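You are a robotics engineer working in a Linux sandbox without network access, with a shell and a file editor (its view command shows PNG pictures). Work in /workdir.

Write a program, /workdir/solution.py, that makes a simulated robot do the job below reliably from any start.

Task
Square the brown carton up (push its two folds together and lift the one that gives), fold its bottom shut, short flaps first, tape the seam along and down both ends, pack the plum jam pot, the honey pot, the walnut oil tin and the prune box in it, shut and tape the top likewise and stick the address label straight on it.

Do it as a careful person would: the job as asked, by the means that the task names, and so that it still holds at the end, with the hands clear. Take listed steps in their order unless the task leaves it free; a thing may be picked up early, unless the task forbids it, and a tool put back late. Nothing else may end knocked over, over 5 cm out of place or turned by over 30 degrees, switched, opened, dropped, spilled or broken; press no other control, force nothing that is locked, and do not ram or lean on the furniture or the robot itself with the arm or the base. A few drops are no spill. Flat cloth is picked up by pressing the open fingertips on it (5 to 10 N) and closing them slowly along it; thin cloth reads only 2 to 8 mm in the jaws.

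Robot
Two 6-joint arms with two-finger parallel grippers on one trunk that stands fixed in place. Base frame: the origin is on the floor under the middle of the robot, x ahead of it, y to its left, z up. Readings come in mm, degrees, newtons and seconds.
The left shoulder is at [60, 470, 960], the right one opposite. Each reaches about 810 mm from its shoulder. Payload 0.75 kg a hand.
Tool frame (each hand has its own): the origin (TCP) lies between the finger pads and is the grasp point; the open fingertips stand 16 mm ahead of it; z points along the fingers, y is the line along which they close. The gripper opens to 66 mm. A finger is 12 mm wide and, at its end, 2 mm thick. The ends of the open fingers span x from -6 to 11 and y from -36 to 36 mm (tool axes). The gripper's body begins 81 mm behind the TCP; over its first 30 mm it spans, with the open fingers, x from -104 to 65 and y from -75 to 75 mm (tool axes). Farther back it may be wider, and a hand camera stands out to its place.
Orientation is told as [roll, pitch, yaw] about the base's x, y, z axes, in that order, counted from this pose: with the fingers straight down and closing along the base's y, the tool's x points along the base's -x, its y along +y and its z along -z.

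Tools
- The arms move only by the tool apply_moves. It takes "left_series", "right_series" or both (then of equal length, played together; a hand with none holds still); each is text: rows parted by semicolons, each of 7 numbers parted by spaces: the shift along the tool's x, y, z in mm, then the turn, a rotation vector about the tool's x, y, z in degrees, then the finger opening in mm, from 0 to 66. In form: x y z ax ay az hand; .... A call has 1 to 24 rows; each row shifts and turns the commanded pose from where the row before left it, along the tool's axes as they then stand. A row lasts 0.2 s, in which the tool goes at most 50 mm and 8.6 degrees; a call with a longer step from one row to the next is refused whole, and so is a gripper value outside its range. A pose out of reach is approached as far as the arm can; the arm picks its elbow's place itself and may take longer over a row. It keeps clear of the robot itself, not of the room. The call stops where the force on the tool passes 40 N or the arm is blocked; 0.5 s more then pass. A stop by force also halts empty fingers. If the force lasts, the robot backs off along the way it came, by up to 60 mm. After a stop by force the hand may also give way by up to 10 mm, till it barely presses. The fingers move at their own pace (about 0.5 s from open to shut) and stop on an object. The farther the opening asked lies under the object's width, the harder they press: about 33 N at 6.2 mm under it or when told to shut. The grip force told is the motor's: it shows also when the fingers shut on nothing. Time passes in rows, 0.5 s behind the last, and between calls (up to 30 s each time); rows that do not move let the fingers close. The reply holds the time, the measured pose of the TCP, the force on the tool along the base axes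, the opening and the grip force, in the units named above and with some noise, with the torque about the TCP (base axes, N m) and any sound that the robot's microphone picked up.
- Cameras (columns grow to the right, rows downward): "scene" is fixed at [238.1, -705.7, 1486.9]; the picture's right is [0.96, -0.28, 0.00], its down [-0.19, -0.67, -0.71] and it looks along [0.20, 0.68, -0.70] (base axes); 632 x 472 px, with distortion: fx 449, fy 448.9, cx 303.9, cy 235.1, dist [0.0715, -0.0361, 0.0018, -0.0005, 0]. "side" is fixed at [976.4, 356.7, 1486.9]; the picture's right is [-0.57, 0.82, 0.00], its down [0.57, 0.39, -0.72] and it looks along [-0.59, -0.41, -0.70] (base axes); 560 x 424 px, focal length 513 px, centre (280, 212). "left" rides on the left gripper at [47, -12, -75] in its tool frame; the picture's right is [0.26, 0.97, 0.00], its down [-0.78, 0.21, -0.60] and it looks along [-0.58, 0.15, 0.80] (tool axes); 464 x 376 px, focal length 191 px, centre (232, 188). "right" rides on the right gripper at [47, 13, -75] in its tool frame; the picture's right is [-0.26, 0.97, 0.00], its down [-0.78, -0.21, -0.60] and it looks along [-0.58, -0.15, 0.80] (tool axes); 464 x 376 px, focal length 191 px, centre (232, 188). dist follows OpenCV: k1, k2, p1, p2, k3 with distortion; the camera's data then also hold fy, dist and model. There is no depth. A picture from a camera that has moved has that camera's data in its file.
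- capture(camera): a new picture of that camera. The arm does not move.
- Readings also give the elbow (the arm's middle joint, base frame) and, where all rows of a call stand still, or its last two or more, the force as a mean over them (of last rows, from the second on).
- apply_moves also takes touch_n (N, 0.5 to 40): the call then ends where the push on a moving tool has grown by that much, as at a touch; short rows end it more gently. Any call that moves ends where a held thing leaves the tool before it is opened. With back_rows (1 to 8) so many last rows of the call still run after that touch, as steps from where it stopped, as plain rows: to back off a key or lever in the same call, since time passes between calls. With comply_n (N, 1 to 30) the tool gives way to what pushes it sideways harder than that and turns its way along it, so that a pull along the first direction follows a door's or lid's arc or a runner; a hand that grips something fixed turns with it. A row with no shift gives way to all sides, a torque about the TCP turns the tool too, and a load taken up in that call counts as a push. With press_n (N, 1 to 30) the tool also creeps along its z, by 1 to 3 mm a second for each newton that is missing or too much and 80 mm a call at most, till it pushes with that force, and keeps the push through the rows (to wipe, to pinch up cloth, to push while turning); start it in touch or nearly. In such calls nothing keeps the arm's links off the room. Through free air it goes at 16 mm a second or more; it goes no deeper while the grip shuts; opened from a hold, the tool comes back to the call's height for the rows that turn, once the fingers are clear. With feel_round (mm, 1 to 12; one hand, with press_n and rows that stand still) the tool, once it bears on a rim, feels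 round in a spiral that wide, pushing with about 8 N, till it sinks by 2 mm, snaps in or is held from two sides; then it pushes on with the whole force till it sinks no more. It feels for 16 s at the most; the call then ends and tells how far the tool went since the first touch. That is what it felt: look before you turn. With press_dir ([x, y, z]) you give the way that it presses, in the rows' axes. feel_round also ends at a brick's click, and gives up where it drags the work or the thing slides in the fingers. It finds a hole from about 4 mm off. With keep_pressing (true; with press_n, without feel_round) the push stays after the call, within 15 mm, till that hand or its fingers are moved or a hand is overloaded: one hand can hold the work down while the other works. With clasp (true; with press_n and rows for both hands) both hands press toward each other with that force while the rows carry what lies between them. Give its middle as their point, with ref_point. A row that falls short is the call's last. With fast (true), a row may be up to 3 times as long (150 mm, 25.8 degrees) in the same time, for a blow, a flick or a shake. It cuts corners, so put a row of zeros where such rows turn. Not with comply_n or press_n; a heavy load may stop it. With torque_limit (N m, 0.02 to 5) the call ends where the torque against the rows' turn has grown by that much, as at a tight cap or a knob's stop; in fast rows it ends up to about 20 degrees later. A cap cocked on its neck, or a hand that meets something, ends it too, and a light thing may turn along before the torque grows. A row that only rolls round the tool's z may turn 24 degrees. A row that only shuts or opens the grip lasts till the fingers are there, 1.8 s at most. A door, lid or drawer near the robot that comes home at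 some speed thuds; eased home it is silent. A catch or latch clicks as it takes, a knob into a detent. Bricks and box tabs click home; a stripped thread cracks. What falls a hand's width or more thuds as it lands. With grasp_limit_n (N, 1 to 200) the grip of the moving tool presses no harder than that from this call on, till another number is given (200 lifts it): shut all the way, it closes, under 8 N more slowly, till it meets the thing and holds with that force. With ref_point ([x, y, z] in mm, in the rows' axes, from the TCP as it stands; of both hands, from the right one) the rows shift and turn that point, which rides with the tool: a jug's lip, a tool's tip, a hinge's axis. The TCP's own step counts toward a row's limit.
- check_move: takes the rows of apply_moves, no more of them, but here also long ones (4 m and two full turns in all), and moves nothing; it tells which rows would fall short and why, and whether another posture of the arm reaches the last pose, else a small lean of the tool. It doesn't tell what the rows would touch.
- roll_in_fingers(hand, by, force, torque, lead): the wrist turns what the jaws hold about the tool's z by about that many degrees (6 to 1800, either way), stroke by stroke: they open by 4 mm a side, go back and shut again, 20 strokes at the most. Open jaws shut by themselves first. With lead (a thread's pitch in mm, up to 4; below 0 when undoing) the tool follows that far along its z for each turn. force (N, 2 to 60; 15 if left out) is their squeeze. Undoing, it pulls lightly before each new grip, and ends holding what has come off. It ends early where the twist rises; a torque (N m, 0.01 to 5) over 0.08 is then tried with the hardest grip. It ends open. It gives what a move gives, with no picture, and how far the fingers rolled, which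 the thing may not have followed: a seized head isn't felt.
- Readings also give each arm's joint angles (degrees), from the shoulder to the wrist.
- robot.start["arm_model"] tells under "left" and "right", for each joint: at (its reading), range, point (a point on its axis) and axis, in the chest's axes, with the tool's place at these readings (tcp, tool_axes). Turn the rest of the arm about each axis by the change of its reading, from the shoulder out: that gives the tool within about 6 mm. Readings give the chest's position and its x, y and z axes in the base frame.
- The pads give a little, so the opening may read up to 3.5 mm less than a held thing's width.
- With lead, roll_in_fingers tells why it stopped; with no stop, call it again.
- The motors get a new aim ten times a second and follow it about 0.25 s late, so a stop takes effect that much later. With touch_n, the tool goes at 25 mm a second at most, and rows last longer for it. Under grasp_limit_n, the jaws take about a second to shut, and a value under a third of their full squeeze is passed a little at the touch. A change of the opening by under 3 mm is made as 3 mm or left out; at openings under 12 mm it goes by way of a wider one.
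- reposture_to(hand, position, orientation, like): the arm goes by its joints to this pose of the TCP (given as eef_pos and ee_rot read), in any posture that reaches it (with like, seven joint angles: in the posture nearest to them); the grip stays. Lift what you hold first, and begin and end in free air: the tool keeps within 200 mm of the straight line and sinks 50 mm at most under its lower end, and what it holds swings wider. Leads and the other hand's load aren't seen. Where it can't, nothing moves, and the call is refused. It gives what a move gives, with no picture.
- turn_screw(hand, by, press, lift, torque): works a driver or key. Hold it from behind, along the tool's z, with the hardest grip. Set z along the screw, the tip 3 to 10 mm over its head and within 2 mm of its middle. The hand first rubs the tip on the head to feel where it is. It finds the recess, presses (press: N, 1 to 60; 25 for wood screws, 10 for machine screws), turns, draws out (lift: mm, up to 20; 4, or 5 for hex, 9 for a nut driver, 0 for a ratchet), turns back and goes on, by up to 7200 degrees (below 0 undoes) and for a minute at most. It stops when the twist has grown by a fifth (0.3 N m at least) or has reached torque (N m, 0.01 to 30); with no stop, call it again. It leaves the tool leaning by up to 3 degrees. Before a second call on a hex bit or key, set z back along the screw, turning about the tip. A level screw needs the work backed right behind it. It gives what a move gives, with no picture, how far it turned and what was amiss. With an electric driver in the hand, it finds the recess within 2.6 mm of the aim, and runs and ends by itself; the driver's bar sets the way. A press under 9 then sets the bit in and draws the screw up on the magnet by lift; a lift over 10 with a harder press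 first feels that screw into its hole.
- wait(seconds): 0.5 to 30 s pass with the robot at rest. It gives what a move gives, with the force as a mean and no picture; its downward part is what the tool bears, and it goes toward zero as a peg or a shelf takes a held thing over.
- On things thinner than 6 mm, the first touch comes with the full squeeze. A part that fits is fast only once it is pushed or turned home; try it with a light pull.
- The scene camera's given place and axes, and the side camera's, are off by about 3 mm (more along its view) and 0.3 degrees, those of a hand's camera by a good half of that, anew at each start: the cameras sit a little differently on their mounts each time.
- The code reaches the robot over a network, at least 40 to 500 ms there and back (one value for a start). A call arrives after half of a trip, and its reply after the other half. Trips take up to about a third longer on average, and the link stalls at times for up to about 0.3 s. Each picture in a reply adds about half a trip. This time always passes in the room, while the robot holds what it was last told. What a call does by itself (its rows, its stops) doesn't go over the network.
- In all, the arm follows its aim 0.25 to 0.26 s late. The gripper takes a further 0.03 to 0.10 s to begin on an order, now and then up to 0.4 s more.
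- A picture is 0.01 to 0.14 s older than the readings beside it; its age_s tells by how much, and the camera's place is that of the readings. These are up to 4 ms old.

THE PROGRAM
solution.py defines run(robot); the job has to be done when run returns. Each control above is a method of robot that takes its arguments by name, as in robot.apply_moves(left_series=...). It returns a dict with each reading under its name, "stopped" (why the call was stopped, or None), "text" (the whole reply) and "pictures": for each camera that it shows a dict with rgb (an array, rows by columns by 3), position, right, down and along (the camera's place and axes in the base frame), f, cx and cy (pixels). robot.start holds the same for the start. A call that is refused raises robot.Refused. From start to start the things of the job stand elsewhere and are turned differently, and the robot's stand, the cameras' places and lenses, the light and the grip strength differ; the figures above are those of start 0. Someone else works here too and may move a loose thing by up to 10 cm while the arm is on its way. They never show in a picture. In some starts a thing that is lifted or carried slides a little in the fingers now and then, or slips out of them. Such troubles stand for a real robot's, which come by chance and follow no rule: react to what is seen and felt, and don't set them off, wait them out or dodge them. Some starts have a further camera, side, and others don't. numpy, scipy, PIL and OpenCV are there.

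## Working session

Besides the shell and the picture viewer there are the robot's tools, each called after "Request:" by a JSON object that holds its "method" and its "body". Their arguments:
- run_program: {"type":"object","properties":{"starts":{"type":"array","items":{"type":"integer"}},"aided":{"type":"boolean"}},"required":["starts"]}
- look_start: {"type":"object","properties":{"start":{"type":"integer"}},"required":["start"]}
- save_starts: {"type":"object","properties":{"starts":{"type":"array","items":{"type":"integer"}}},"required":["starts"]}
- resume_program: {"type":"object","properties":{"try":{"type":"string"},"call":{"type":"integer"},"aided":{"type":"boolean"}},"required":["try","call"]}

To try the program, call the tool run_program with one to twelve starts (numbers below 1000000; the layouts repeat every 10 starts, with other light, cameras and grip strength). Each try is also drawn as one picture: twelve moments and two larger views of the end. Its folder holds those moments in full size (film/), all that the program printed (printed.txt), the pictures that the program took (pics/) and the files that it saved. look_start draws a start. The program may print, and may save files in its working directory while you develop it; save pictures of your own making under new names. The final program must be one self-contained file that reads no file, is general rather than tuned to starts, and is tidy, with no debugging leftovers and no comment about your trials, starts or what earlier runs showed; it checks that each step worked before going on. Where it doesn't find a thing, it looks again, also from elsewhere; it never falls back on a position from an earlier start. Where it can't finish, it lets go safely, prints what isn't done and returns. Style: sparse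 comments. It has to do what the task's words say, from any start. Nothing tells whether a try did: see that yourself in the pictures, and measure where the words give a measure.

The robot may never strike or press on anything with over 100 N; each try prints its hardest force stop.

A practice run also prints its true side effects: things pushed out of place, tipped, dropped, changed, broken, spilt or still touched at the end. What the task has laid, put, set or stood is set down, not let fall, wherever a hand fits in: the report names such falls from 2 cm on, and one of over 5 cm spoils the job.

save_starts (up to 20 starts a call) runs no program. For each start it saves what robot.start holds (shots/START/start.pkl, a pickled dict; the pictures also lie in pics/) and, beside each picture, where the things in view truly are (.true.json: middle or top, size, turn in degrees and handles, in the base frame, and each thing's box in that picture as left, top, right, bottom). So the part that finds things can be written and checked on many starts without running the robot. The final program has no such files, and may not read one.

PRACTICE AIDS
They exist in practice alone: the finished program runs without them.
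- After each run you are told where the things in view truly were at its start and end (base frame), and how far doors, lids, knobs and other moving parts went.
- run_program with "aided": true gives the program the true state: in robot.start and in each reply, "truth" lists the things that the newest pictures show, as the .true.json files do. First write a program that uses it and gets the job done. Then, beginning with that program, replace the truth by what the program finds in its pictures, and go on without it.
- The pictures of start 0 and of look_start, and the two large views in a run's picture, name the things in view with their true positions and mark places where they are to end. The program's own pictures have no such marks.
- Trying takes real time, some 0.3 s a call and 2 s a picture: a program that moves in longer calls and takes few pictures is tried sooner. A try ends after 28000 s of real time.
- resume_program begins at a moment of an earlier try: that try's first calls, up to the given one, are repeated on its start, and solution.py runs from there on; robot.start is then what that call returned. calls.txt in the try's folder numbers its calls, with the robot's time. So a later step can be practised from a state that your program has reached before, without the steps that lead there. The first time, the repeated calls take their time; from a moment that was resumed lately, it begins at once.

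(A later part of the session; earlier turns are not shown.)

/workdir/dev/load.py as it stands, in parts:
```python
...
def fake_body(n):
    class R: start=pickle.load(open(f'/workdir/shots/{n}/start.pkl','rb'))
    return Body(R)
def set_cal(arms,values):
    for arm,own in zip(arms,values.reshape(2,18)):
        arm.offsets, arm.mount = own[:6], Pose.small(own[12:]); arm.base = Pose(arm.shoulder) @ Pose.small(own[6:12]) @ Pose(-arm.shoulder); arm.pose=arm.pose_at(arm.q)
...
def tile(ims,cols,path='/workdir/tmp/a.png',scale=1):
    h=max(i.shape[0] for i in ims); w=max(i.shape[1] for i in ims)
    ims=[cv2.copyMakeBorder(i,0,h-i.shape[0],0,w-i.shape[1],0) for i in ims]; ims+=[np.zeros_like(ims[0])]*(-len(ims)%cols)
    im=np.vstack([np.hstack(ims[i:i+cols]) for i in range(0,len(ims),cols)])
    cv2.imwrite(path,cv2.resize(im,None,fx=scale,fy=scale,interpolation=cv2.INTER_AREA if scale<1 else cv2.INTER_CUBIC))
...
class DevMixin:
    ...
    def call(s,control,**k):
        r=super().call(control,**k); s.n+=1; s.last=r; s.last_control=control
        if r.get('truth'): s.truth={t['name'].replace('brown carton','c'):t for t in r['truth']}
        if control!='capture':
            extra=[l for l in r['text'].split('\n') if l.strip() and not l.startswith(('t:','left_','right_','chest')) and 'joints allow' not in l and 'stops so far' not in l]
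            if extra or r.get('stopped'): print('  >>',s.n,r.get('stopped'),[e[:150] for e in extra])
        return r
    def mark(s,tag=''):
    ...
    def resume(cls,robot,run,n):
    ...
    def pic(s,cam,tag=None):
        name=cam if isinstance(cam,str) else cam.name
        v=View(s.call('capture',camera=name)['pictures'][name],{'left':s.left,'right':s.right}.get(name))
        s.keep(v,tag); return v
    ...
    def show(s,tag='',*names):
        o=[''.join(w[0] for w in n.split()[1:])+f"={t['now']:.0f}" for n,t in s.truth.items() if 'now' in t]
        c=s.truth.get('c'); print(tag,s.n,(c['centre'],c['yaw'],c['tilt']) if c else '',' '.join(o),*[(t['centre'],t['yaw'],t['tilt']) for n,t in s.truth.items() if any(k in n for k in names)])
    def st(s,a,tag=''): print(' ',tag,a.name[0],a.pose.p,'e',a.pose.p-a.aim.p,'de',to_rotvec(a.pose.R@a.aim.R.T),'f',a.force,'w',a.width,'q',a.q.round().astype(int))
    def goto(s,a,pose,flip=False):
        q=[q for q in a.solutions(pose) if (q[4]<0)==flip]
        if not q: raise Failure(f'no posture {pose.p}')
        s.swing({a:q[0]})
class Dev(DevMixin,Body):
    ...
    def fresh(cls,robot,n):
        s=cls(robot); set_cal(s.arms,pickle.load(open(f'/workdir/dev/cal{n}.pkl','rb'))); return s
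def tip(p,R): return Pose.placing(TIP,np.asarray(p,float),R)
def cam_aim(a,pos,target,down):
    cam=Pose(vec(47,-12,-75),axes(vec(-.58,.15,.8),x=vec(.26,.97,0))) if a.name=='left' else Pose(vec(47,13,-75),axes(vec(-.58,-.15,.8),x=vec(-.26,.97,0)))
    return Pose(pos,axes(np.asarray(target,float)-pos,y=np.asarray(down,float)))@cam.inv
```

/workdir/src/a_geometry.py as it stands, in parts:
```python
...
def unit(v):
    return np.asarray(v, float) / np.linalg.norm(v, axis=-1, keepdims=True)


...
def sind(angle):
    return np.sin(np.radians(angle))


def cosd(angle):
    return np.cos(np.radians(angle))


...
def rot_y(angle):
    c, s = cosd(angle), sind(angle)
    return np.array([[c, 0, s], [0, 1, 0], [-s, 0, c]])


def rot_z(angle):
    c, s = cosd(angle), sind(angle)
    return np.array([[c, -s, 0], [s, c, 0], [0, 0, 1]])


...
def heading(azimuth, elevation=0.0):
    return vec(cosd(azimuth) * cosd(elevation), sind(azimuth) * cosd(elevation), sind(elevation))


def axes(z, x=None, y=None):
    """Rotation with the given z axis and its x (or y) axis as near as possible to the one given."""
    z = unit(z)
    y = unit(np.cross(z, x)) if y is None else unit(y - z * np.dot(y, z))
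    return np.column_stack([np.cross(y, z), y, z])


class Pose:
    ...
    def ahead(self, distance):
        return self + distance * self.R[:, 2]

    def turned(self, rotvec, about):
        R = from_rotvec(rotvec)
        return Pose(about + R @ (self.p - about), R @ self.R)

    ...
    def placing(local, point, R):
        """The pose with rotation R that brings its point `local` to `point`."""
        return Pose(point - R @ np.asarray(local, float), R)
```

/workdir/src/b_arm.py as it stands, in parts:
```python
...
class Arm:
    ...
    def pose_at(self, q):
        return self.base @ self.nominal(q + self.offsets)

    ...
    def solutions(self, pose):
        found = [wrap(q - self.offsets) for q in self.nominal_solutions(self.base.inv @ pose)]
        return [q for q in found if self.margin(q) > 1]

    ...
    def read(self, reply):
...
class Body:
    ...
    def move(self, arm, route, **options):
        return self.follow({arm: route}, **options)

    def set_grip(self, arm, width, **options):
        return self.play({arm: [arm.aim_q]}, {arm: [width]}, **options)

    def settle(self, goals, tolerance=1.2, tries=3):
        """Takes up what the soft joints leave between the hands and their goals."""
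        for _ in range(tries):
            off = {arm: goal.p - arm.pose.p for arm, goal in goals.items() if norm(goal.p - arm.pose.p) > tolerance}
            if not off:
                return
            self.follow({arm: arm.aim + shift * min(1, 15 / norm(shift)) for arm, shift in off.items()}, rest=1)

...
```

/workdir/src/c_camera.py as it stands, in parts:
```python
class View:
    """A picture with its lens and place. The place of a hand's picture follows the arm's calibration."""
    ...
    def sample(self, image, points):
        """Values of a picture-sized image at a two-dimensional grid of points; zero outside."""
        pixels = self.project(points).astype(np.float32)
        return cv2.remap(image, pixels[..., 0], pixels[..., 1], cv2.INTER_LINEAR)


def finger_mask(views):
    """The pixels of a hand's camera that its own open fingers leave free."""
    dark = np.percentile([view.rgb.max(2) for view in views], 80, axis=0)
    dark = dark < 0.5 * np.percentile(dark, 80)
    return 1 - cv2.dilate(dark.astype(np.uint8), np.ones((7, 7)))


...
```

View /workdir/tmp/a.png

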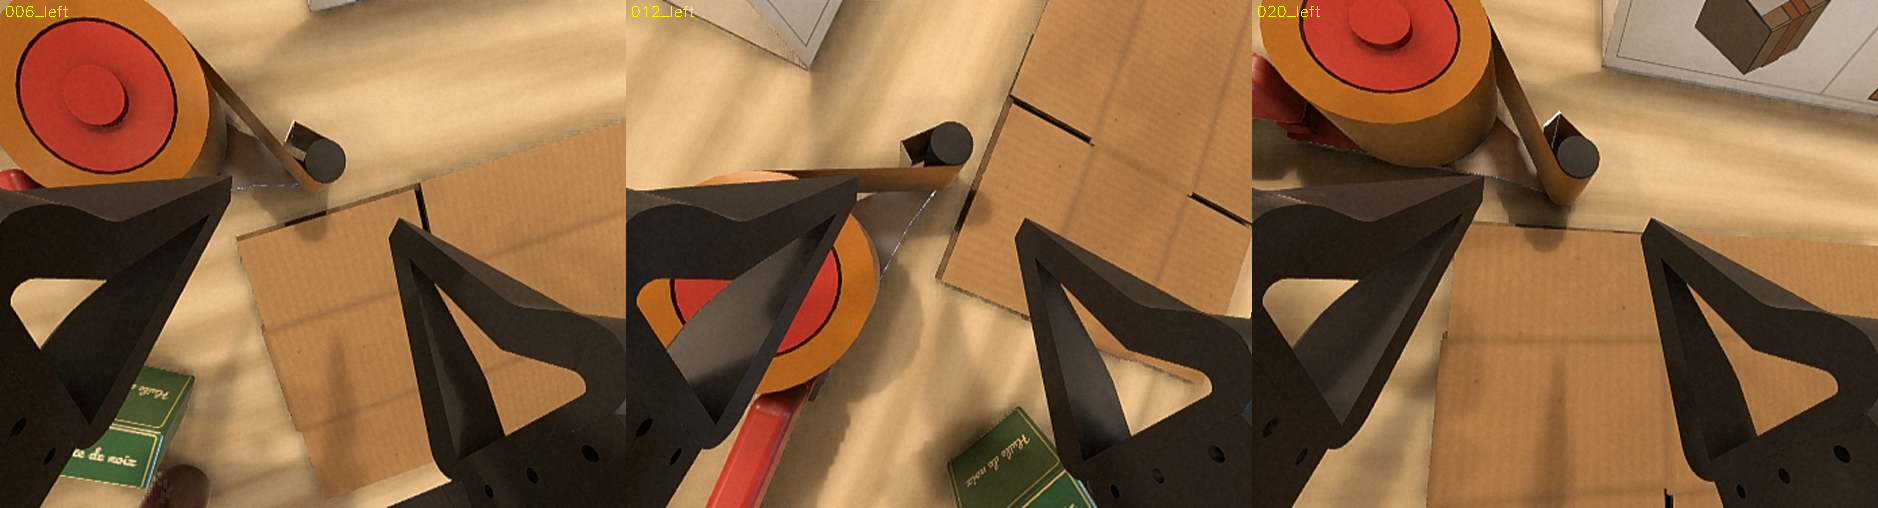

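```bash
cd /workdir
cat > solution.py <<'E'
exec(open('/workdir/dev/load.py').read())
def run(robot):
    b=Dev.fresh(robot,3); L=b.left; R=b.right
    b.goto(R,Pose((300,-400,1050),DOWN))
    G=Pose((630,62,769),np.column_stack([Y,X,-Z]))
    gam=15; H=Pose((192,30,2),rot_y(-gam))
    P=(G@H); P=P.turned(-22*Y,P.p)
    b.goto(L,P.ahead(-70)+20*Z); b.move(L,P.ahead(-50)); b.pic(L); b.move(L,(P,50),speed=12); b.settle({L:P}); b.st(L); b.pic(L); b.mark('pre')
    b.set_grip(L,0); b.st(L); b.pic(L); b.show('grip','gun')
    b.move(L,P+30*Z,speed=8,rest=2); b.st(L); b.pic(L); b.show('up','gun'); b.pic('side')
    b.move(L,P+100*Z-60*X,speed=10,rest=2); b.st(L); b.pic(L); b.show('up','gun'); b.pic('side')
    b.call('wait',seconds=5); b.st(L); b.pic(L); b.show('up','gun'); print(b.last['text'])
    b.mark()
E
```

```text
(no output)
```

Request:
{"method": "run_program", "body": {"starts": [3], "aided": true}}

```text
start 3: the program ran to its end; ended at 24 s after 19 calls; force stops 0; side effects: pk gun is still touched; picture: runs/014_start3/film.png
truly, at the start (base frame, mm): brown carton middle [473.0, 35.0, 742.0], turned -90.0 degrees; plum jam pot middle [407.0, 255.0, 771.0], turned -152.0 degrees; brown carton inside top [428.0, 35.0, 818.0], turned -90.0 degrees; honey pot middle [384.0, 364.0, 771.0], turned 133.0 degrees; walnut oil tin middle [505.0, 248.0, 770.0], turned 145.0 degrees; prune box middle [498.0, 345.0, 760.0], turned 54.0 degrees; address label middle [410.0, -340.0, 815.0], turned -90.0 degrees; brown carton back bottom flap middle [384.0, -115.0, 751.0], turned to 0.0 degrees (shut 90.0, open 0.0); brown carton left bottom flap middle [388.0, 70.0, 748.0], turned to 0.0 degrees (shut 90.0, open 0.0); brown carton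 right bottom flap middle [388.0, -150.0, 744.0], turned to -0.0 degrees (shut 90.0, open 0.0); brown carton front bottom flap middle [384.0, 35.0, 742.0], turned to 0.0 degrees (shut 90.0, open 0.0); brown carton left wall middle [473.0, 70.0, 748.0], turned to 2.0 degrees (shut 90.0, open 0.0); brown carton back wall middle [473.0, -115.0, 751.0], turned to 178.0 degrees (shut 90.0, open 0.0); brown carton right wall middle [473.0, -150.0, 744.0], turned to 2.0 degrees (shut 90.0, open 0.0); brown carton left top flap middle [558.0, 70.0, 748.0], turned to 0.0 degrees (shut 90.0, open 0.0); red tape gun middle [677.0, 211.0, 769.0], turned -90.0 degrees
truly, at the end (base frame, mm): brown carton middle [465.0, 33.0, 742.0], turned -86.0 degrees; plum jam pot middle [407.0, 255.0, 771.0], turned -152.0 degrees; brown carton inside top [420.0, 30.0, 818.0], turned -86.0 degrees; honey pot middle [384.0, 364.0, 771.0], turned 133.0 degrees; walnut oil tin middle [505.0, 248.0, 770.0], turned 145.0 degrees; prune box middle [498.0, 345.0, 760.0], turned 54.0 degrees; address label middle [410.0, -340.0, 815.0], turned -90.0 degrees; red tape gun middle [613.0, 210.0, 837.0], turned -83.0 degrees; brown carton left top flap middle [547.0, 74.0, 748.0], turned to 0.4 degrees (shut 90.0, open 0.0); brown carton front top flap middle [553.0, 39.0, 742.0], turned to 0.0 degrees (shut 90.0, open 0.0); brown carton left wall middle [462.0, 68.0, 748.0], turned to 2.0 degrees (shut 90.0, open 0.0); label feeder middle [436.0, -340.0, 777.0], turned -90.0 degrees; brown carton left bottom flap middle [378.0, 63.0, 748.0], turned to 0.0 degrees (shut 90.0, open 0.0); wide iron stand middle [405.0, -525.0, 770.0], turned -90.0 degrees; brown carton front bottom flap middle [376.0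, 27.0, 742.0], turned to 0.0 degrees (shut 90.0, open 0.0); spirit burner middle [380.0, -635.0, 762.0], turned -90.0 degrees
truly, parts that move: brown carton back bottom flap turns from 90 (shut) to 0 (open) degrees: 0 at the start, 0 to 0 on the way, 0 at the end; brown carton left bottom flap turns from 90 (shut) to 0 (open) degrees: 0 at the start, 0 to 0 on the way, 0 at the end; brown carton right bottom flap turns from 90 (shut) to 0 (open) degrees: -0 at the start, -0 to -0 on the way, -0 at the end; brown carton front bottom flap turns from 90 (shut) to 0 (open) degrees: 0 at the start, 0 to 0 on the way, 0 at the end; brown carton left wall turns from 90 (shut) to 0 (open) degrees: 2 at the start, 2 to 2 on the way, 2 at the end; brown carton back wall turns from 90 (shut) to 0 (open) degrees: 178 at the start, 178 to 178 on the way, 178 at the end; brown carton right wall turns from 90 (shut) to 0 (open) degrees: 2 at the start, 2 to 2 on the way, 2 at the end; brown carton left top flap turns from 90 (shut) to 0 (open) degrees: 0 at the start, 0 to 0.4 on the way, 0.4 at the end
   l [660.5 254.  766.2] e [-1.1  0.6  0.1] de [-0.1  0.6 -0.2] f [-10.4   3.8   4.2] w 50.0 q [ 18  57  58  10  44 -84]
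MARK pre 8
   l [661.8 253.1 767.9] e [ 0.2 -0.2  1.8] de [-0.   0.4 -0. ] f [-11.2   4.    4.5] w 22.1 q [ 18  57  58   9  44 -84]
grip 10  ltf=0 ftf=0 lw=2 lbf=0 fbf=0 btf=0 ([671.0, 211.0, 779.0], -91.0, 17)
   l [654.2 255.2 770.7] e [ -5.8   1.2 -26.3] de [ 0.6  2.5 -0.1] f [ 21.   -6.9 -12.8] w 22.1 q [ 18  56  58   9  46 -83]
up 12  ltf=0 ftf=0 lw=2 lbf=0 fbf=0 btf=0 ([664.0, 213.0, 780.0], -91.0, 15)
   l [597.7 255.3 844.8] e [ -2.3   1.3 -22.2] de [ 1.   2.4 -0.5] f [ 17.9  -5.9 -10.8] w 21.8 q [ 20  38  78   8  44 -81]
up 15 ([465.0, 33.0, 742.0], -86.0, 0) ltf=0 ftf=0 lw=2 lbf=0 fbf=0 ([614.0, 210.0, 836.0], -83.0, 28)
   l [597.5 255.3 846.2] e [ -2.5   1.3 -20.8] de [ 0.9  2.3 -0.4] f [ 15.3  -5.2 -10.4] w 21.8 q [ 20  38  78   8  44 -81]
up 18 ([465.0, 33.0, 742.0], -86.0, 0) ltf=0 ftf=0 lw=2 lbf=0 fbf=0 ([613.0, 210.0, 837.0], -83.0, 28)
taken
MARK  19
```

```bash
cd /workdir; python dev/mont.py 014 4 0.85
```

```text
8
```

View /workdir/tmp/a.png

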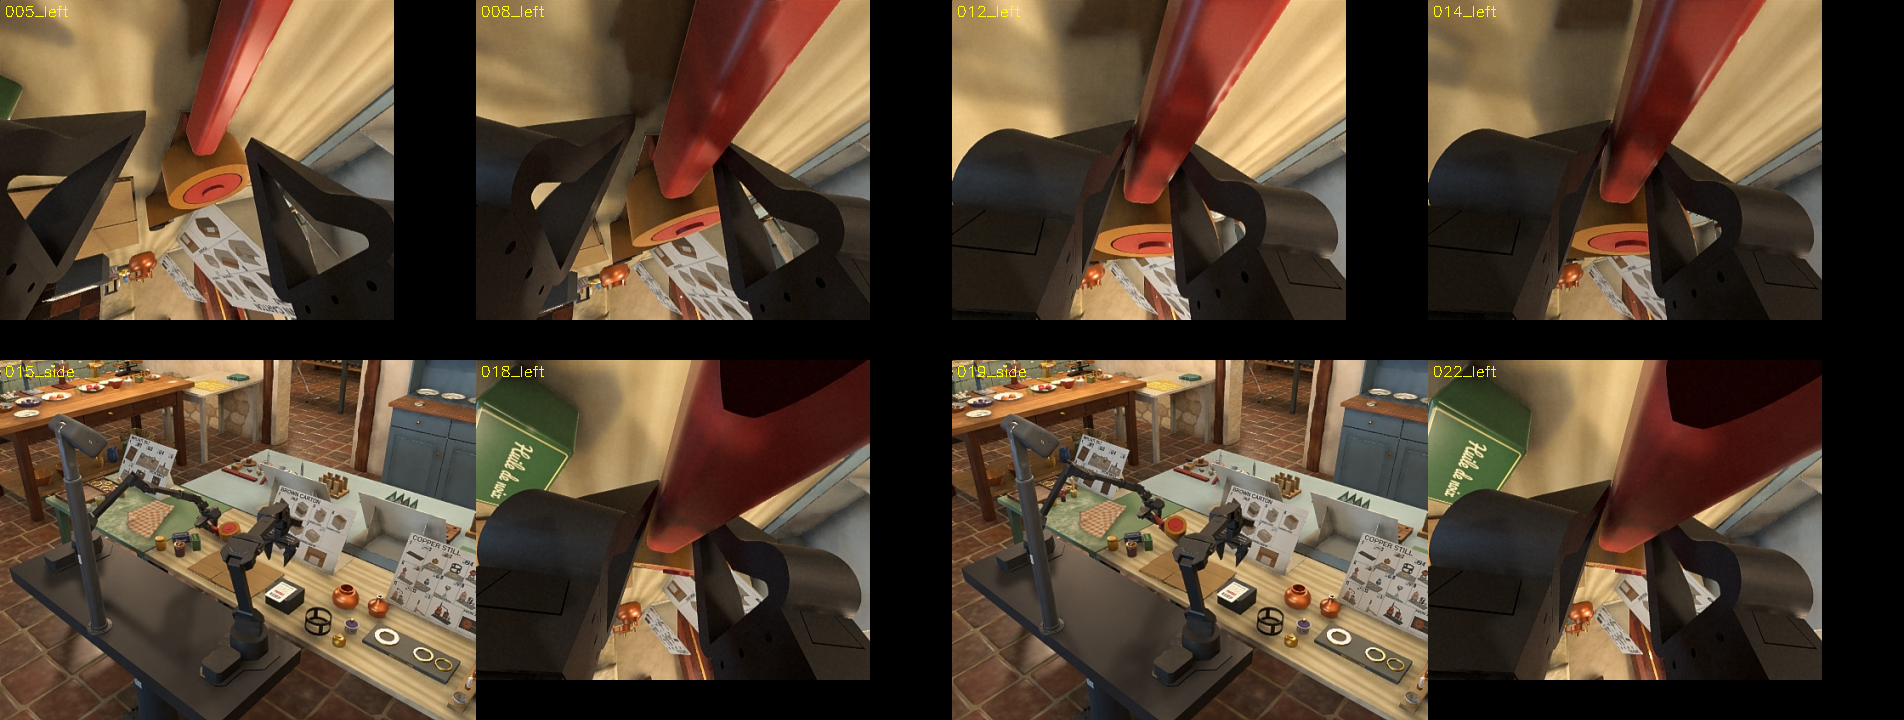

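```bash
cd /workdir; cat >> dev/load.py <<'E'
def gunpose(p,az,beta):
    t=heading(az); return Pose(p,np.column_stack([cosd(beta)*t+sind(beta)*Z,-sind(beta)*t+cosd(beta)*Z,np.cross(t,Z)]))
E
cat > tmp/t.py <<'E'
exec(open('/workdir/dev/load.py').read())
b=Dev.resume(None,'014_start3',19); L=b.left; R=b.right
H=Pose((192,30,2),rot_y(-38))
print(L.q, (L.pose@H.inv).p,(L.pose@H.inv).R)
for az in (90,60,30,0):
  for be in (20,60,100):
    print(az,be,[q.round() for q in L.solutions(gunpose((450,-60,790),az,be)@H)])
print(R.solutions(cam_aim(R,vec(480,-260,900),vec(470,0,790),-Z)))
print(R.solutions(cam_aim(R,vec(480,-260,900),vec(470,0,790),Z)))
E
python tmp/t.py
```

```text
[ 19.8  37.9  78.    7.6  44.3 -80.8] [592.   79.4 763.7] [[-0.1  0.9  0.3]
 [ 0.9 -0.   0.4]
 [ 0.4  0.3 -0.9]]
90 20 [array([  47.,   29.,  123., -171.,   53.,   68.]), array([  47.,   29.,  123.,    9.,  -48., -112.])]
90 60 [array([ 60.,  27.,  87., -71.,  37., -58.]), array([ 60.,  27.,  87., 109., -32., 122.])]
90 100 []
60 20 [array([ 28.,  41.,  95., 120.,  50., 109.]), array([ 28.,  41.,  95., -60., -45., -71.])]
60 60 [array([  47.,   28.,   86.,   22.,   12., -172.]), array([  47.,   28.,   86., -158.,   -7.,    8.])]
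60 100 [array([  68.,   50.,   42.,  -47.,   57., -132.]), array([ 68.,  50.,  42., 133., -52.,  48.])]
30 20 []
30 60 [array([ 38.,  42.,  60.,  53.,  47., 142.]), array([  38.,   42.,   60., -127.,  -42.,  -38.])]
30 100 [array([  62.,   32.,   74.,  -22.,   25., -170.]), array([ 62.,  32.,  74., 158., -20.,  10.])]
0 20 []
0 60 []
0 100 [array([ 51.,  30.,  79.,  46.,  36., 103.]), array([  51.,   30.,   79., -134.,  -31.,  -77.])]
[array([ 14.1,  55.8,  93. , 106.8,  95.6,  17.5]), array([  14.1,   55.8,   93. ,  -73.2,  -97. , -162.5])]
[array([  24.9,   30.8,   90.1,   36.2,   51.5, -101.6]), array([  24.9,   30.8,   90.1, -143.8,  -52.9,   78.4])]
```

```bash
cd /workdir; cat >> dev/load.py <<'E'
def look_pose(a,pos,target,down=Z,off=18):
    P=cam_aim(a,pos,target,down); right=unit(np.cross(down,np.asarray(target,float)-pos))
    return P.turned(-off*right,np.asarray(pos,float))
E
cat > solution.py <<'E'
exec(open('/workdir/dev/load.py').read())
def run(robot):
    b=Dev.resume(robot,'014_start3',19); L=b.left; R=b.right
    H=Pose((192,30,2),rot_y(-38)); az=85; be=55
    def P(s,z,be=be): return gunpose(vec(465,-70,z)+s*heading(az),az,be)@H
    b.move(L,L.aim+100*Z)
    b.goto(L,P(0,860)); b.goto(R,look_pose(R,vec(380,-210,850),vec(465,-30,780)))
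    def snap(t): b.st(L,t); b.pic(R); b.show(t,'gun'); print('    roller',(L.pose@H.inv).p,'tq',b.last.get('left_torque'))
    b.move(L,P(0,810),rest=2); snap('above'); b.pic(L); b.mark('above')
    for z in (790,775,760,745):
        b.move(L,P(0,z),speed=5,rest=2); snap(f'z{z}')
    for s in (30,60,110):
        b.move(L,P(s,745),speed=8,rest=2); snap(f's{s}')
    b.mark('laid')
    b.move(L,P(130,810),speed=8,rest=2); snap('lift'); b.pic(L)
    print(list(b.truth))
E
```

```text
(no output)
```

Request:
{"method": "resume_program", "body": {"try": "014_start3", "call": 19, "aided": true}}

```text
start 3: the program ran to its end; ended at 55 s after 26 calls; force stops 0; side effects: pk gun is still touched; picture: runs/015_start3/film.png
truly, at the start (base frame, mm): brown carton middle [473.0, 35.0, 742.0], turned -90.0 degrees; plum jam pot middle [407.0, 255.0, 771.0], turned -152.0 degrees; brown carton inside top [428.0, 35.0, 818.0], turned -90.0 degrees; honey pot middle [384.0, 364.0, 771.0], turned 133.0 degrees; walnut oil tin middle [505.0, 248.0, 770.0], turned 145.0 degrees; prune box middle [498.0, 345.0, 760.0], turned 54.0 degrees; address label middle [410.0, -340.0, 815.0], turned -90.0 degrees; brown carton back bottom flap middle [384.0, -115.0, 751.0], turned to 0.0 degrees (shut 90.0, open 0.0); brown carton left bottom flap middle [388.0, 70.0, 748.0], turned to 0.0 degrees (shut 90.0, open 0.0); brown carton right bottom flap middle [388.0, -150.0, 744.0], turned to -0.0 degrees (shut 90.0, open 0.0); brown carton front bottom flap middle [384.0, 35.0, 742.0], turned to 0.0 degrees (shut 90.0, open 0.0); brown carton left wall middle [473.0, 70.0, 748.0], turned to 2.0 degrees (shut 90.0, open 0.0); brown carton back wall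 middle [473.0, -115.0, 751.0], turned to 178.0 degrees (shut 90.0, open 0.0); brown carton right wall middle [473.0, -150.0, 744.0], turned to 2.0 degrees (shut 90.0, open 0.0); brown carton left top flap middle [558.0, 70.0, 748.0], turned to 0.0 degrees (shut 90.0, open 0.0); red tape gun middle [677.0, 211.0, 769.0], turned -90.0 degrees
truly, at the end (base frame, mm): plum jam pot middle [407.0, 255.0, 771.0], turned -152.0 degrees; brown carton inside top [419.0, 29.0, 818.0], turned -86.0 degrees; honey pot middle [384.0, 364.0, 771.0], turned 133.0 degrees; walnut oil tin middle [505.0, 248.0, 770.0], turned 145.0 degrees; prune box middle [498.0, 345.0, 760.0], turned 54.0 degrees; address label middle [410.0, -340.0, 815.0], turned -90.0 degrees; red tape gun middle [473.0, 106.0, 929.0], turned -95.0 degrees; brown carton back bottom flap middle [386.0, -123.0, 751.0], turned to 0.0 degrees (shut 90.0, open 0.0); brown carton right bottom flap middle [392.0, -158.0, 744.0], turned to 0.0 degrees (shut 90.0, open 0.0); brown carton back wall middle [474.0, -117.0, 751.0], turned to 178.0 degrees (shut 90.0, open 0.0); brown carton right wall middle [477.0, -152.0, 744.0], turned to 2.0 degrees (shut 90.0, open 0.0); brown carton back top flap middle [563.0, -110.0, 751.0], turned to 0.0 degrees (shut 90.0, open 0.0); brown carton right top flap middle [562.0, -145.0, 744.0], turned to 0.0 degrees (shut 90.0, open 0.0); brown carton front bottom flap middle [375.0, 26.0, 742.0], turned to 0.1 degrees (shut 90.0, open 0.0); brown carton left bottom flap middle [376.0, 61.0, 748.0], turned to 0.0 degrees (shut 90.0, open 0.0); brown carton left wall middle [460.0, 68.0, 748.0], turned to 2.0 degrees (shut 90.0, open 0.0)
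truly, parts that move: brown carton back bottom flap turns from 90 (shut) to 0 (open) degrees: 0 at the start, 0 to 0 on the way, 0 at the end; brown carton left bottom flap turns from 90 (shut) to 0 (open) degrees: 0 at the start, 0 to 0 on the way, 0 at the end; brown carton right bottom flap turns from 90 (shut) to 0 (open) degrees: -0 at the start, -0 to -0 on the way, 0 at the end; brown carton front bottom flap turns from 90 (shut) to 0 (open) degrees: 0 at the start, 0 to 0.1 on the way, 0.1 at the end; brown carton left wall turns from 90 (shut) to 0 (open) degrees: 2 at the start, 2 to 2 on the way, 2 at the end; brown carton back wall turns from 90 (shut) to 0 (open) degrees: 178 at the start, 178 to 178 on the way, 178 at the end; brown carton right wall turns from 90 (shut) to 0 (open) degrees: 2 at the start, 2 to 2 on the way, 2 at the end; brown carton left top flap turns from 90 (shut) to 0 (open) degrees: 0 at the start, 0 to 0.4 on the way, 0.3 at the end
tf=0 rtf=-0 fbf=0 lbf=0 ([464.0, -22.0, 945.0], -93.0, 91)
    roller [464.2 -63.8 804.2] tq None
MARK above 27
  z790 l [474.7  15.9 960.6] e [ 0.3  0.8 -3.9] de [ 1.8 -0.4 -0.2] f [-0.8 -0.8  1.3] w 21.8 q [ 55  27  90 -78  26 -53]
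z790 29  bbf=0 bw=178 rbf=-0 rw=2 btf=0 rtf=-0 fbf=0 lbf=0 lw=2 ([466.0, -23.0, 925.0], -93.0, 91)
    roller [466.2 -63.6 783.5] tq None
  z775 l [474.4  15.3 947. ] e [-0.   0.2 -2.5] de [ 1.4 -0.6 -0.4] f [-1.7 -0.2  1.4] w 21.8 q [ 55  28  91 -84  25 -47]
z775 31  bbf=0 bw=178 rbf=-0 rw=2 btf=0 rtf=-0 fbf=0 lw=2 lbf=0 ([466.0, -23.0, 911.0], -93.0, 91)
    roller [466.2 -65.4 770.4] tq None
  z760 l [476.   13.9 943.2] e [ 1.5 -1.2  8.8] de [-1.  -0.3  0.9] f [-0.9  0.3  6.1] w 21.8 q [ 55  29  91 -88  25 -40]
z760 33  bbf=0 bw=178 rbf=-0 rw=2 btf=0 rtf=-0 fbf=0 lw=2 lbf=0 ([468.0, -26.0, 909.0], -92.0, 91)
    roller [468.6 -74.4 770.3] tq None
  z745 l [478.7  13.6 935.3] e [ 4.3 -1.4 15.8] de [-3.1 -0.2  1.8] f [ 0.7 -0.6  9.3] w 22.1 q [ 55  30  92 -95  25 -31]
z745 35  bbf=0 bw=178 rbf=0 rw=2 btf=0 rtf=-0 fbf=0 lw=2 ltf=0 ([471.0, -29.0, 905.0], -92.0, 90)
    roller [472.8 -81.1 765.7] tq None
  s30 l [476.3  38.5 923.6] e [-0.7 -6.4  4.1] de [-3.1  1.   1.7] f [ 5.2 -9.1  1.4] w 23.5 q [  53   28   98 -104   23  -22]
s30 37  bbf=0 bw=178 rbf=0 rw=2 btf=0 rtf=0 lw=2 fbf=0 ltf=0 ([468.0, -6.0, 899.0], -92.0, 90)
    roller [466.7 -56.2 754.2] tq None
  s60 l [479.7  68.8 924.2] e [-0.  -6.   4.8] de [-2.8  0.8  1.5] f [ 5.2 -8.6  1.3] w 23.5 q [  50   24  103 -114   22  -13]
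s60 39  bbf=0 rbf=0 bw=178 rw=2 btf=0 lw=2 rtf=0 fbf=0 ltf=0 ([471.0, 24.0, 899.0], -93.0, 90)
    roller [470.2 -25.  754.3] tq None
  s110 l [485.4 119.  923.4] e [ 1.3 -5.6  3.9] de [-2.9  0.7  1.8] f [ 5.3 -7.   1.1] w 23.5 q [  45   20  112 -133   20    4]
s110 41  bbf=0 rbf=0 bw=178 rw=2 btf=0 rtf=0 lw=2 fbf=0 ltf=0 ([476.0, 75.0, 899.0], -92.0, 90)
    roller [476.6  24.9 753.6] tq None
MARK laid 42
  lift l [484.6 144.2 966.2] e [ -1.1  -0.3 -18.3] de [ 2.1  0.6 -0.8] f [  8.5  -8.8 -10.2] w 21.8 q [  42   12  112 -103   13  -34]
lift 44  bbf=0 rbf=0 bw=178 rw=2 btf=0 rtf=0 fbf=0 lbf=0 lw=2 ([473.0, 106.0, 929.0], -95.0, 90)
    roller [472.2  65.7 788.9] tq None
['plum jam pot', 'c inside', 'honey pot', 'walnut oil tin', 'prune box', 'address label', 'red tape gun', 'c back bottom flap', 'c right bottom flap', 'c back wall', 'c right wall', 'c back top flap', 'c right top flap', 'c front bottom flap', 'c left bottom flap', 'c left wall']
```

```bash
cd /workdir; python dev/mont.py 015 4 1
```

```text
11
```

View /workdir/tmp/a.png

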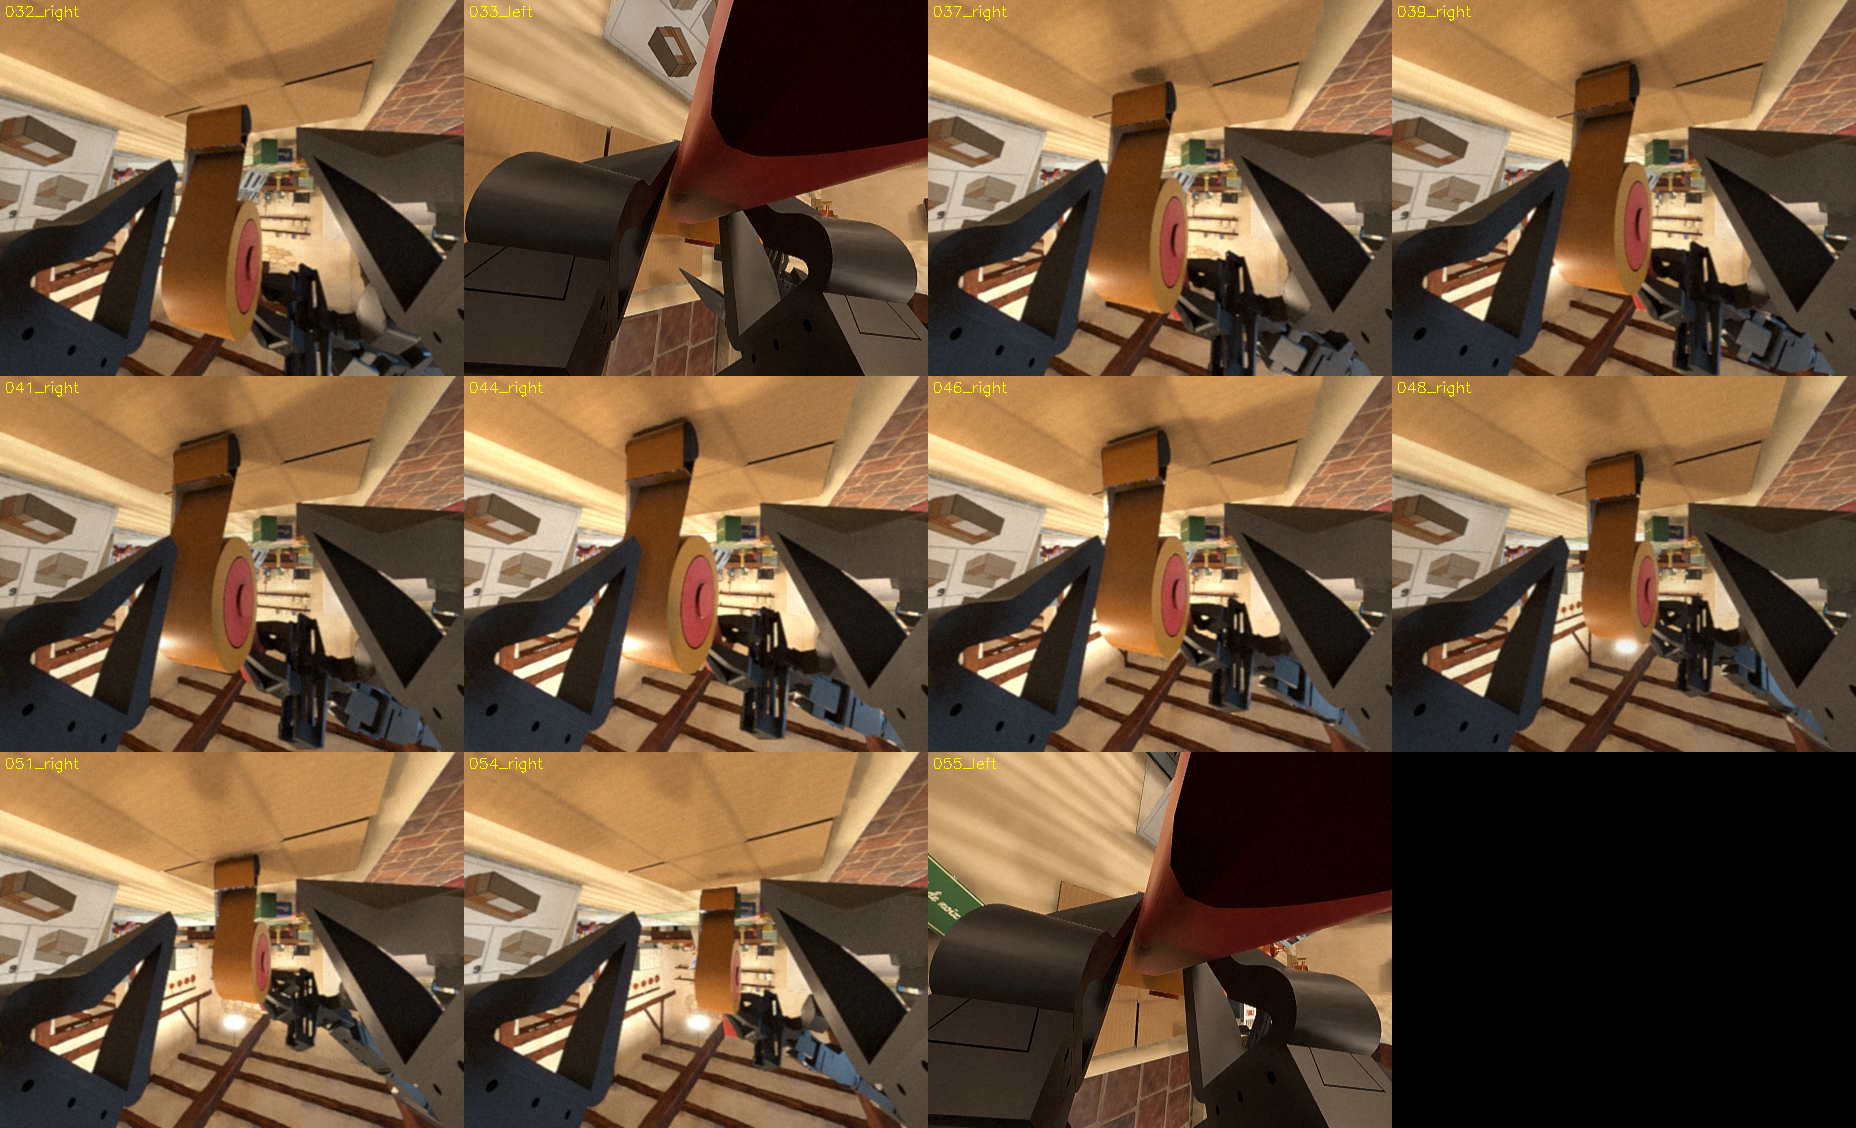

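```bash
cd /workdir
cat > tmp/t.py <<'E'
exec(open('/workdir/dev/load.py').read())
for n in (3,14):
    b=fake_body(n); set_cal(b.arms,pickle.load(open(f'dev/cal{n}.pkl','rb'))); ims=[]
    for h,a in enumerate(b.arms):
        V=[]
        for i in range(30):
            p=pickle.load(open(f'runs/012_start{n}/p_{a.name}{i}.pkl','rb')); a.q=p['q'][h]; a.reading=Pose(*p['pose'][h]); V.append(View(p,a))
        fr=finger_mask(V); xs=np.arange(630,310,-1/2.); ys=np.arange(180,-260,-1/2.)
        P=np.stack([*np.meshgrid(xs,ys,indexing='ij'),np.full((len(xs),len(ys)),750)],-1)
        S=np.array([np.where(v.sample(fr,P)[...,None]>0,v.sample(v.rgb,P),np.nan) for v in V],np.float32)
        im=np.nan_to_num(np.nanmedian(S,0)).astype(np.uint8)[:,:,::-1].copy()
        for x in (347.5,422.5,523.5,598.5):
            for y in (145,-5,-225): cv2.drawMarker(im,(int((180-y)*2),int((630-x)*2)),(255,0,0),0,12)
        ims.append(im)
    if n==3: A=ims
tile(A+ims,2)
E
python tmp/t.py 2>/dev/null
```

```text
(no output)
```

View /workdir/tmp/a.png

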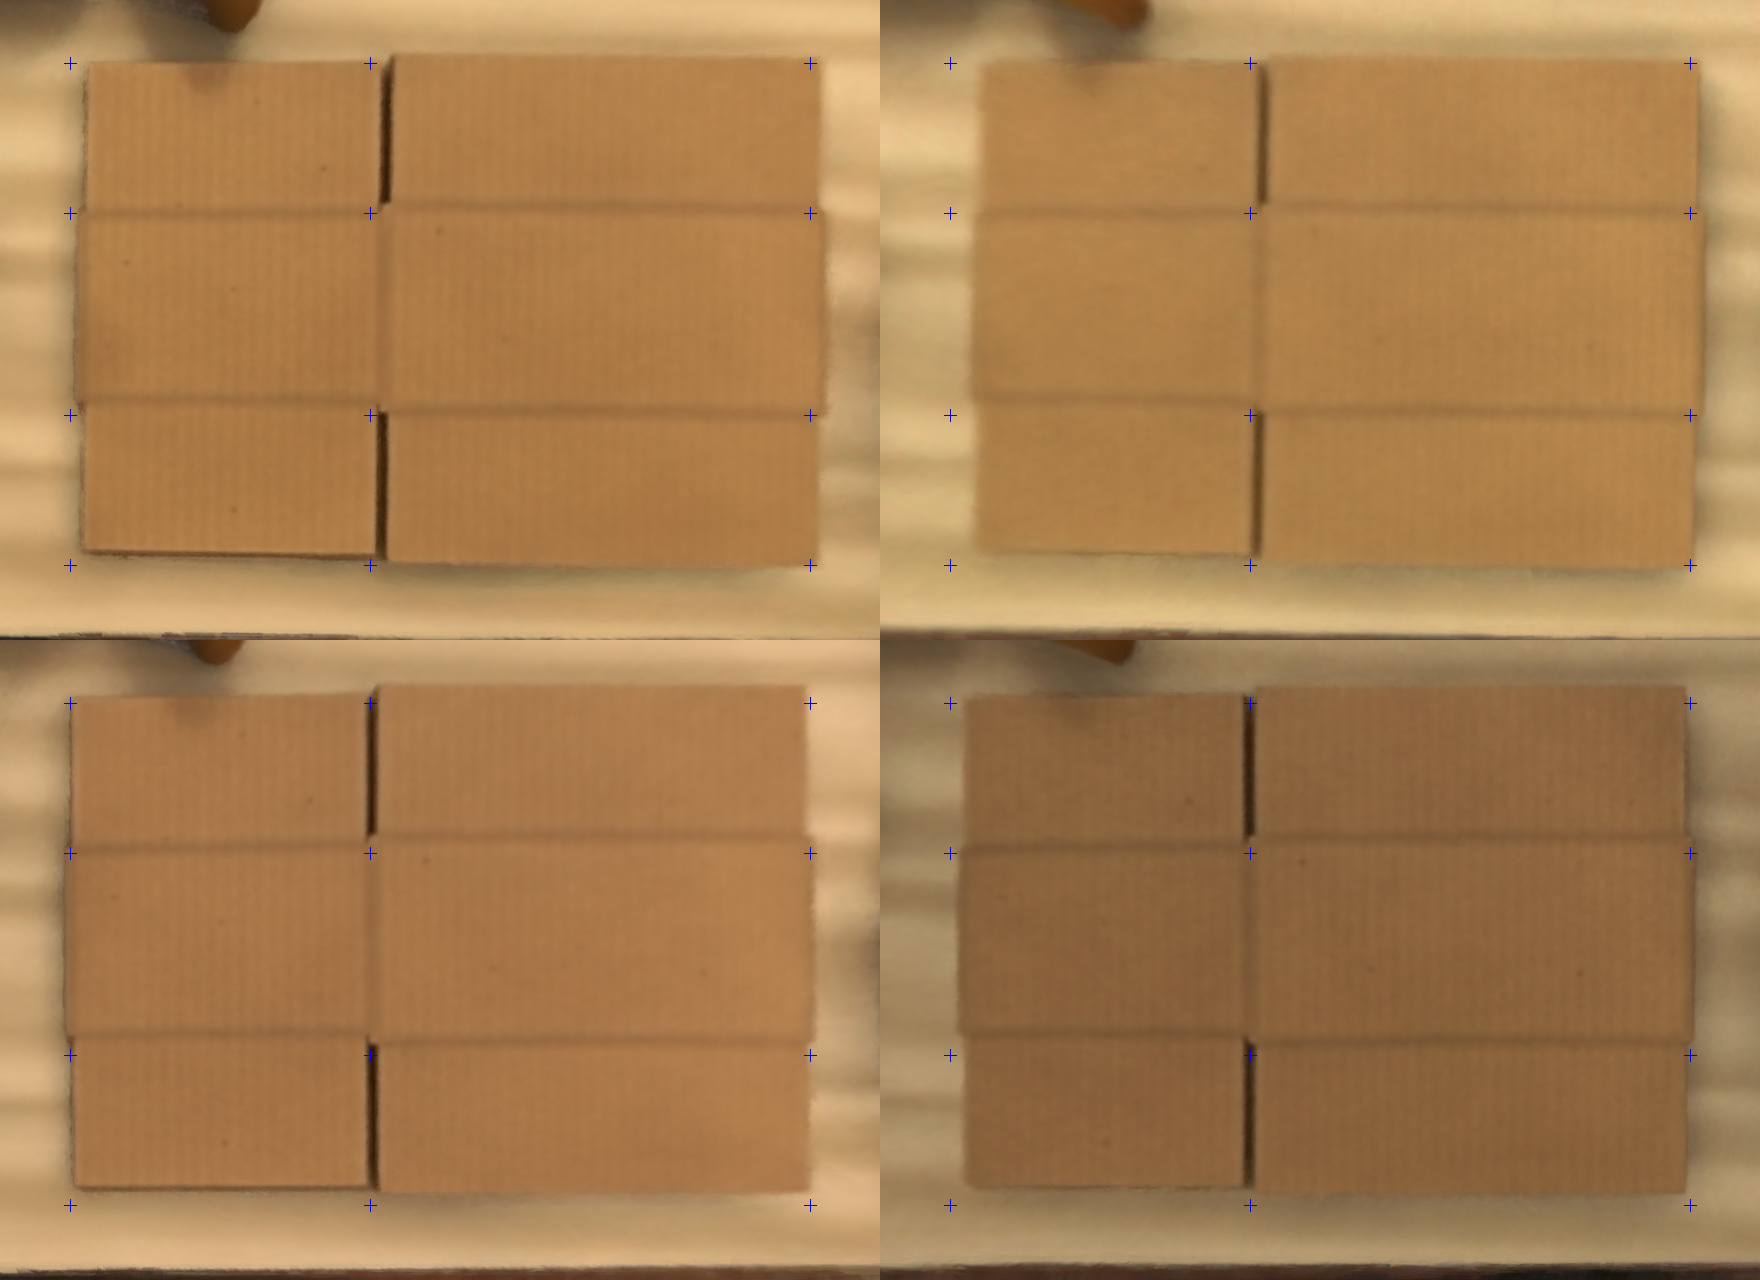

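```bash
cd /workdir; python - <<'E'
s=open('dev/load.py').read()
s=s.replace("""s=cls(robot); set_cal(s.arms,pickle.load(open(f'/workdir/dev/cal{n}.pkl','rb'))); return s""",
"""s=cls(robot); set_cal(s.arms,pickle.load(open(f'/workdir/dev/cal{n}.pkl','rb')))
        dx,dy,dw={3:(2,-6,-0.6),14:(5.5,0.5,0.3)}[n]; g=(Pose((473+dx,-40+dy,0),rot_z(dw))@Pose((-473,40,0))).inv
        for a in s.arms: a.base=g@a.base; a.pose=a.pose_at(a.q)
        return s""")
open('dev/load.py','w').write(s)
E
cat > solution.py <<'E'
exec(open('/workdir/dev/load.py').read())
def run(robot):
    b=Dev.fresh(robot,3); L=b.left; R=b.right
    def snap(t,cam='side'): b.pic(cam); b.show(t)
    RL=axes(heading(-70,-65),x=X); hold=vec(470,-25,752)
    RS=axes(heading(0,-38),x=Y); print(RS)
    low=vec(2.5,34,16) if (RS@Y)[2]<0 else vec(2.5,-34,16)
    def sp(x,z,y=-130): return Pose.placing(low,vec(x,y,z),RS)
    b.goto(R,sp(330,860)); b.goto(L,tip(hold+80*Z,RL)); b.move(L,(tip(hold+10*Z,RL),0),rest=2); b.move(L,tip(hold-14*Z,RL),speed=5,rest=2); b.st(L); print(L.pose@TIP); snap('hold')
    b.move(R,sp(332,760),speed=15); b.move(R,sp(335,744),speed=5,rest=1); b.settle({R:sp(335,744)}); b.st(R); print(R.pose@low); b.pic(R)
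    b.move(R,R.aim+18*X,speed=4,rest=2); print(R.pose@low); snap('under',R)
    off=R.aim.p-sp(353,744).p
    for angs in ((3,8,14),(22,30,40),(50,60,70),(80,90)):
        b.move(R,[sp(422.5-66*cosd(a),749+66*sind(a)) for a in angs],speed=5,rest=1); print(R.pose@low,R.force); snap(f'a{angs[-1]}',R)
    b.move(R,R.aim-50*X,speed=10,rest=2); snap('released'); b.mark('turned')
E
```

```text
(no output)
```

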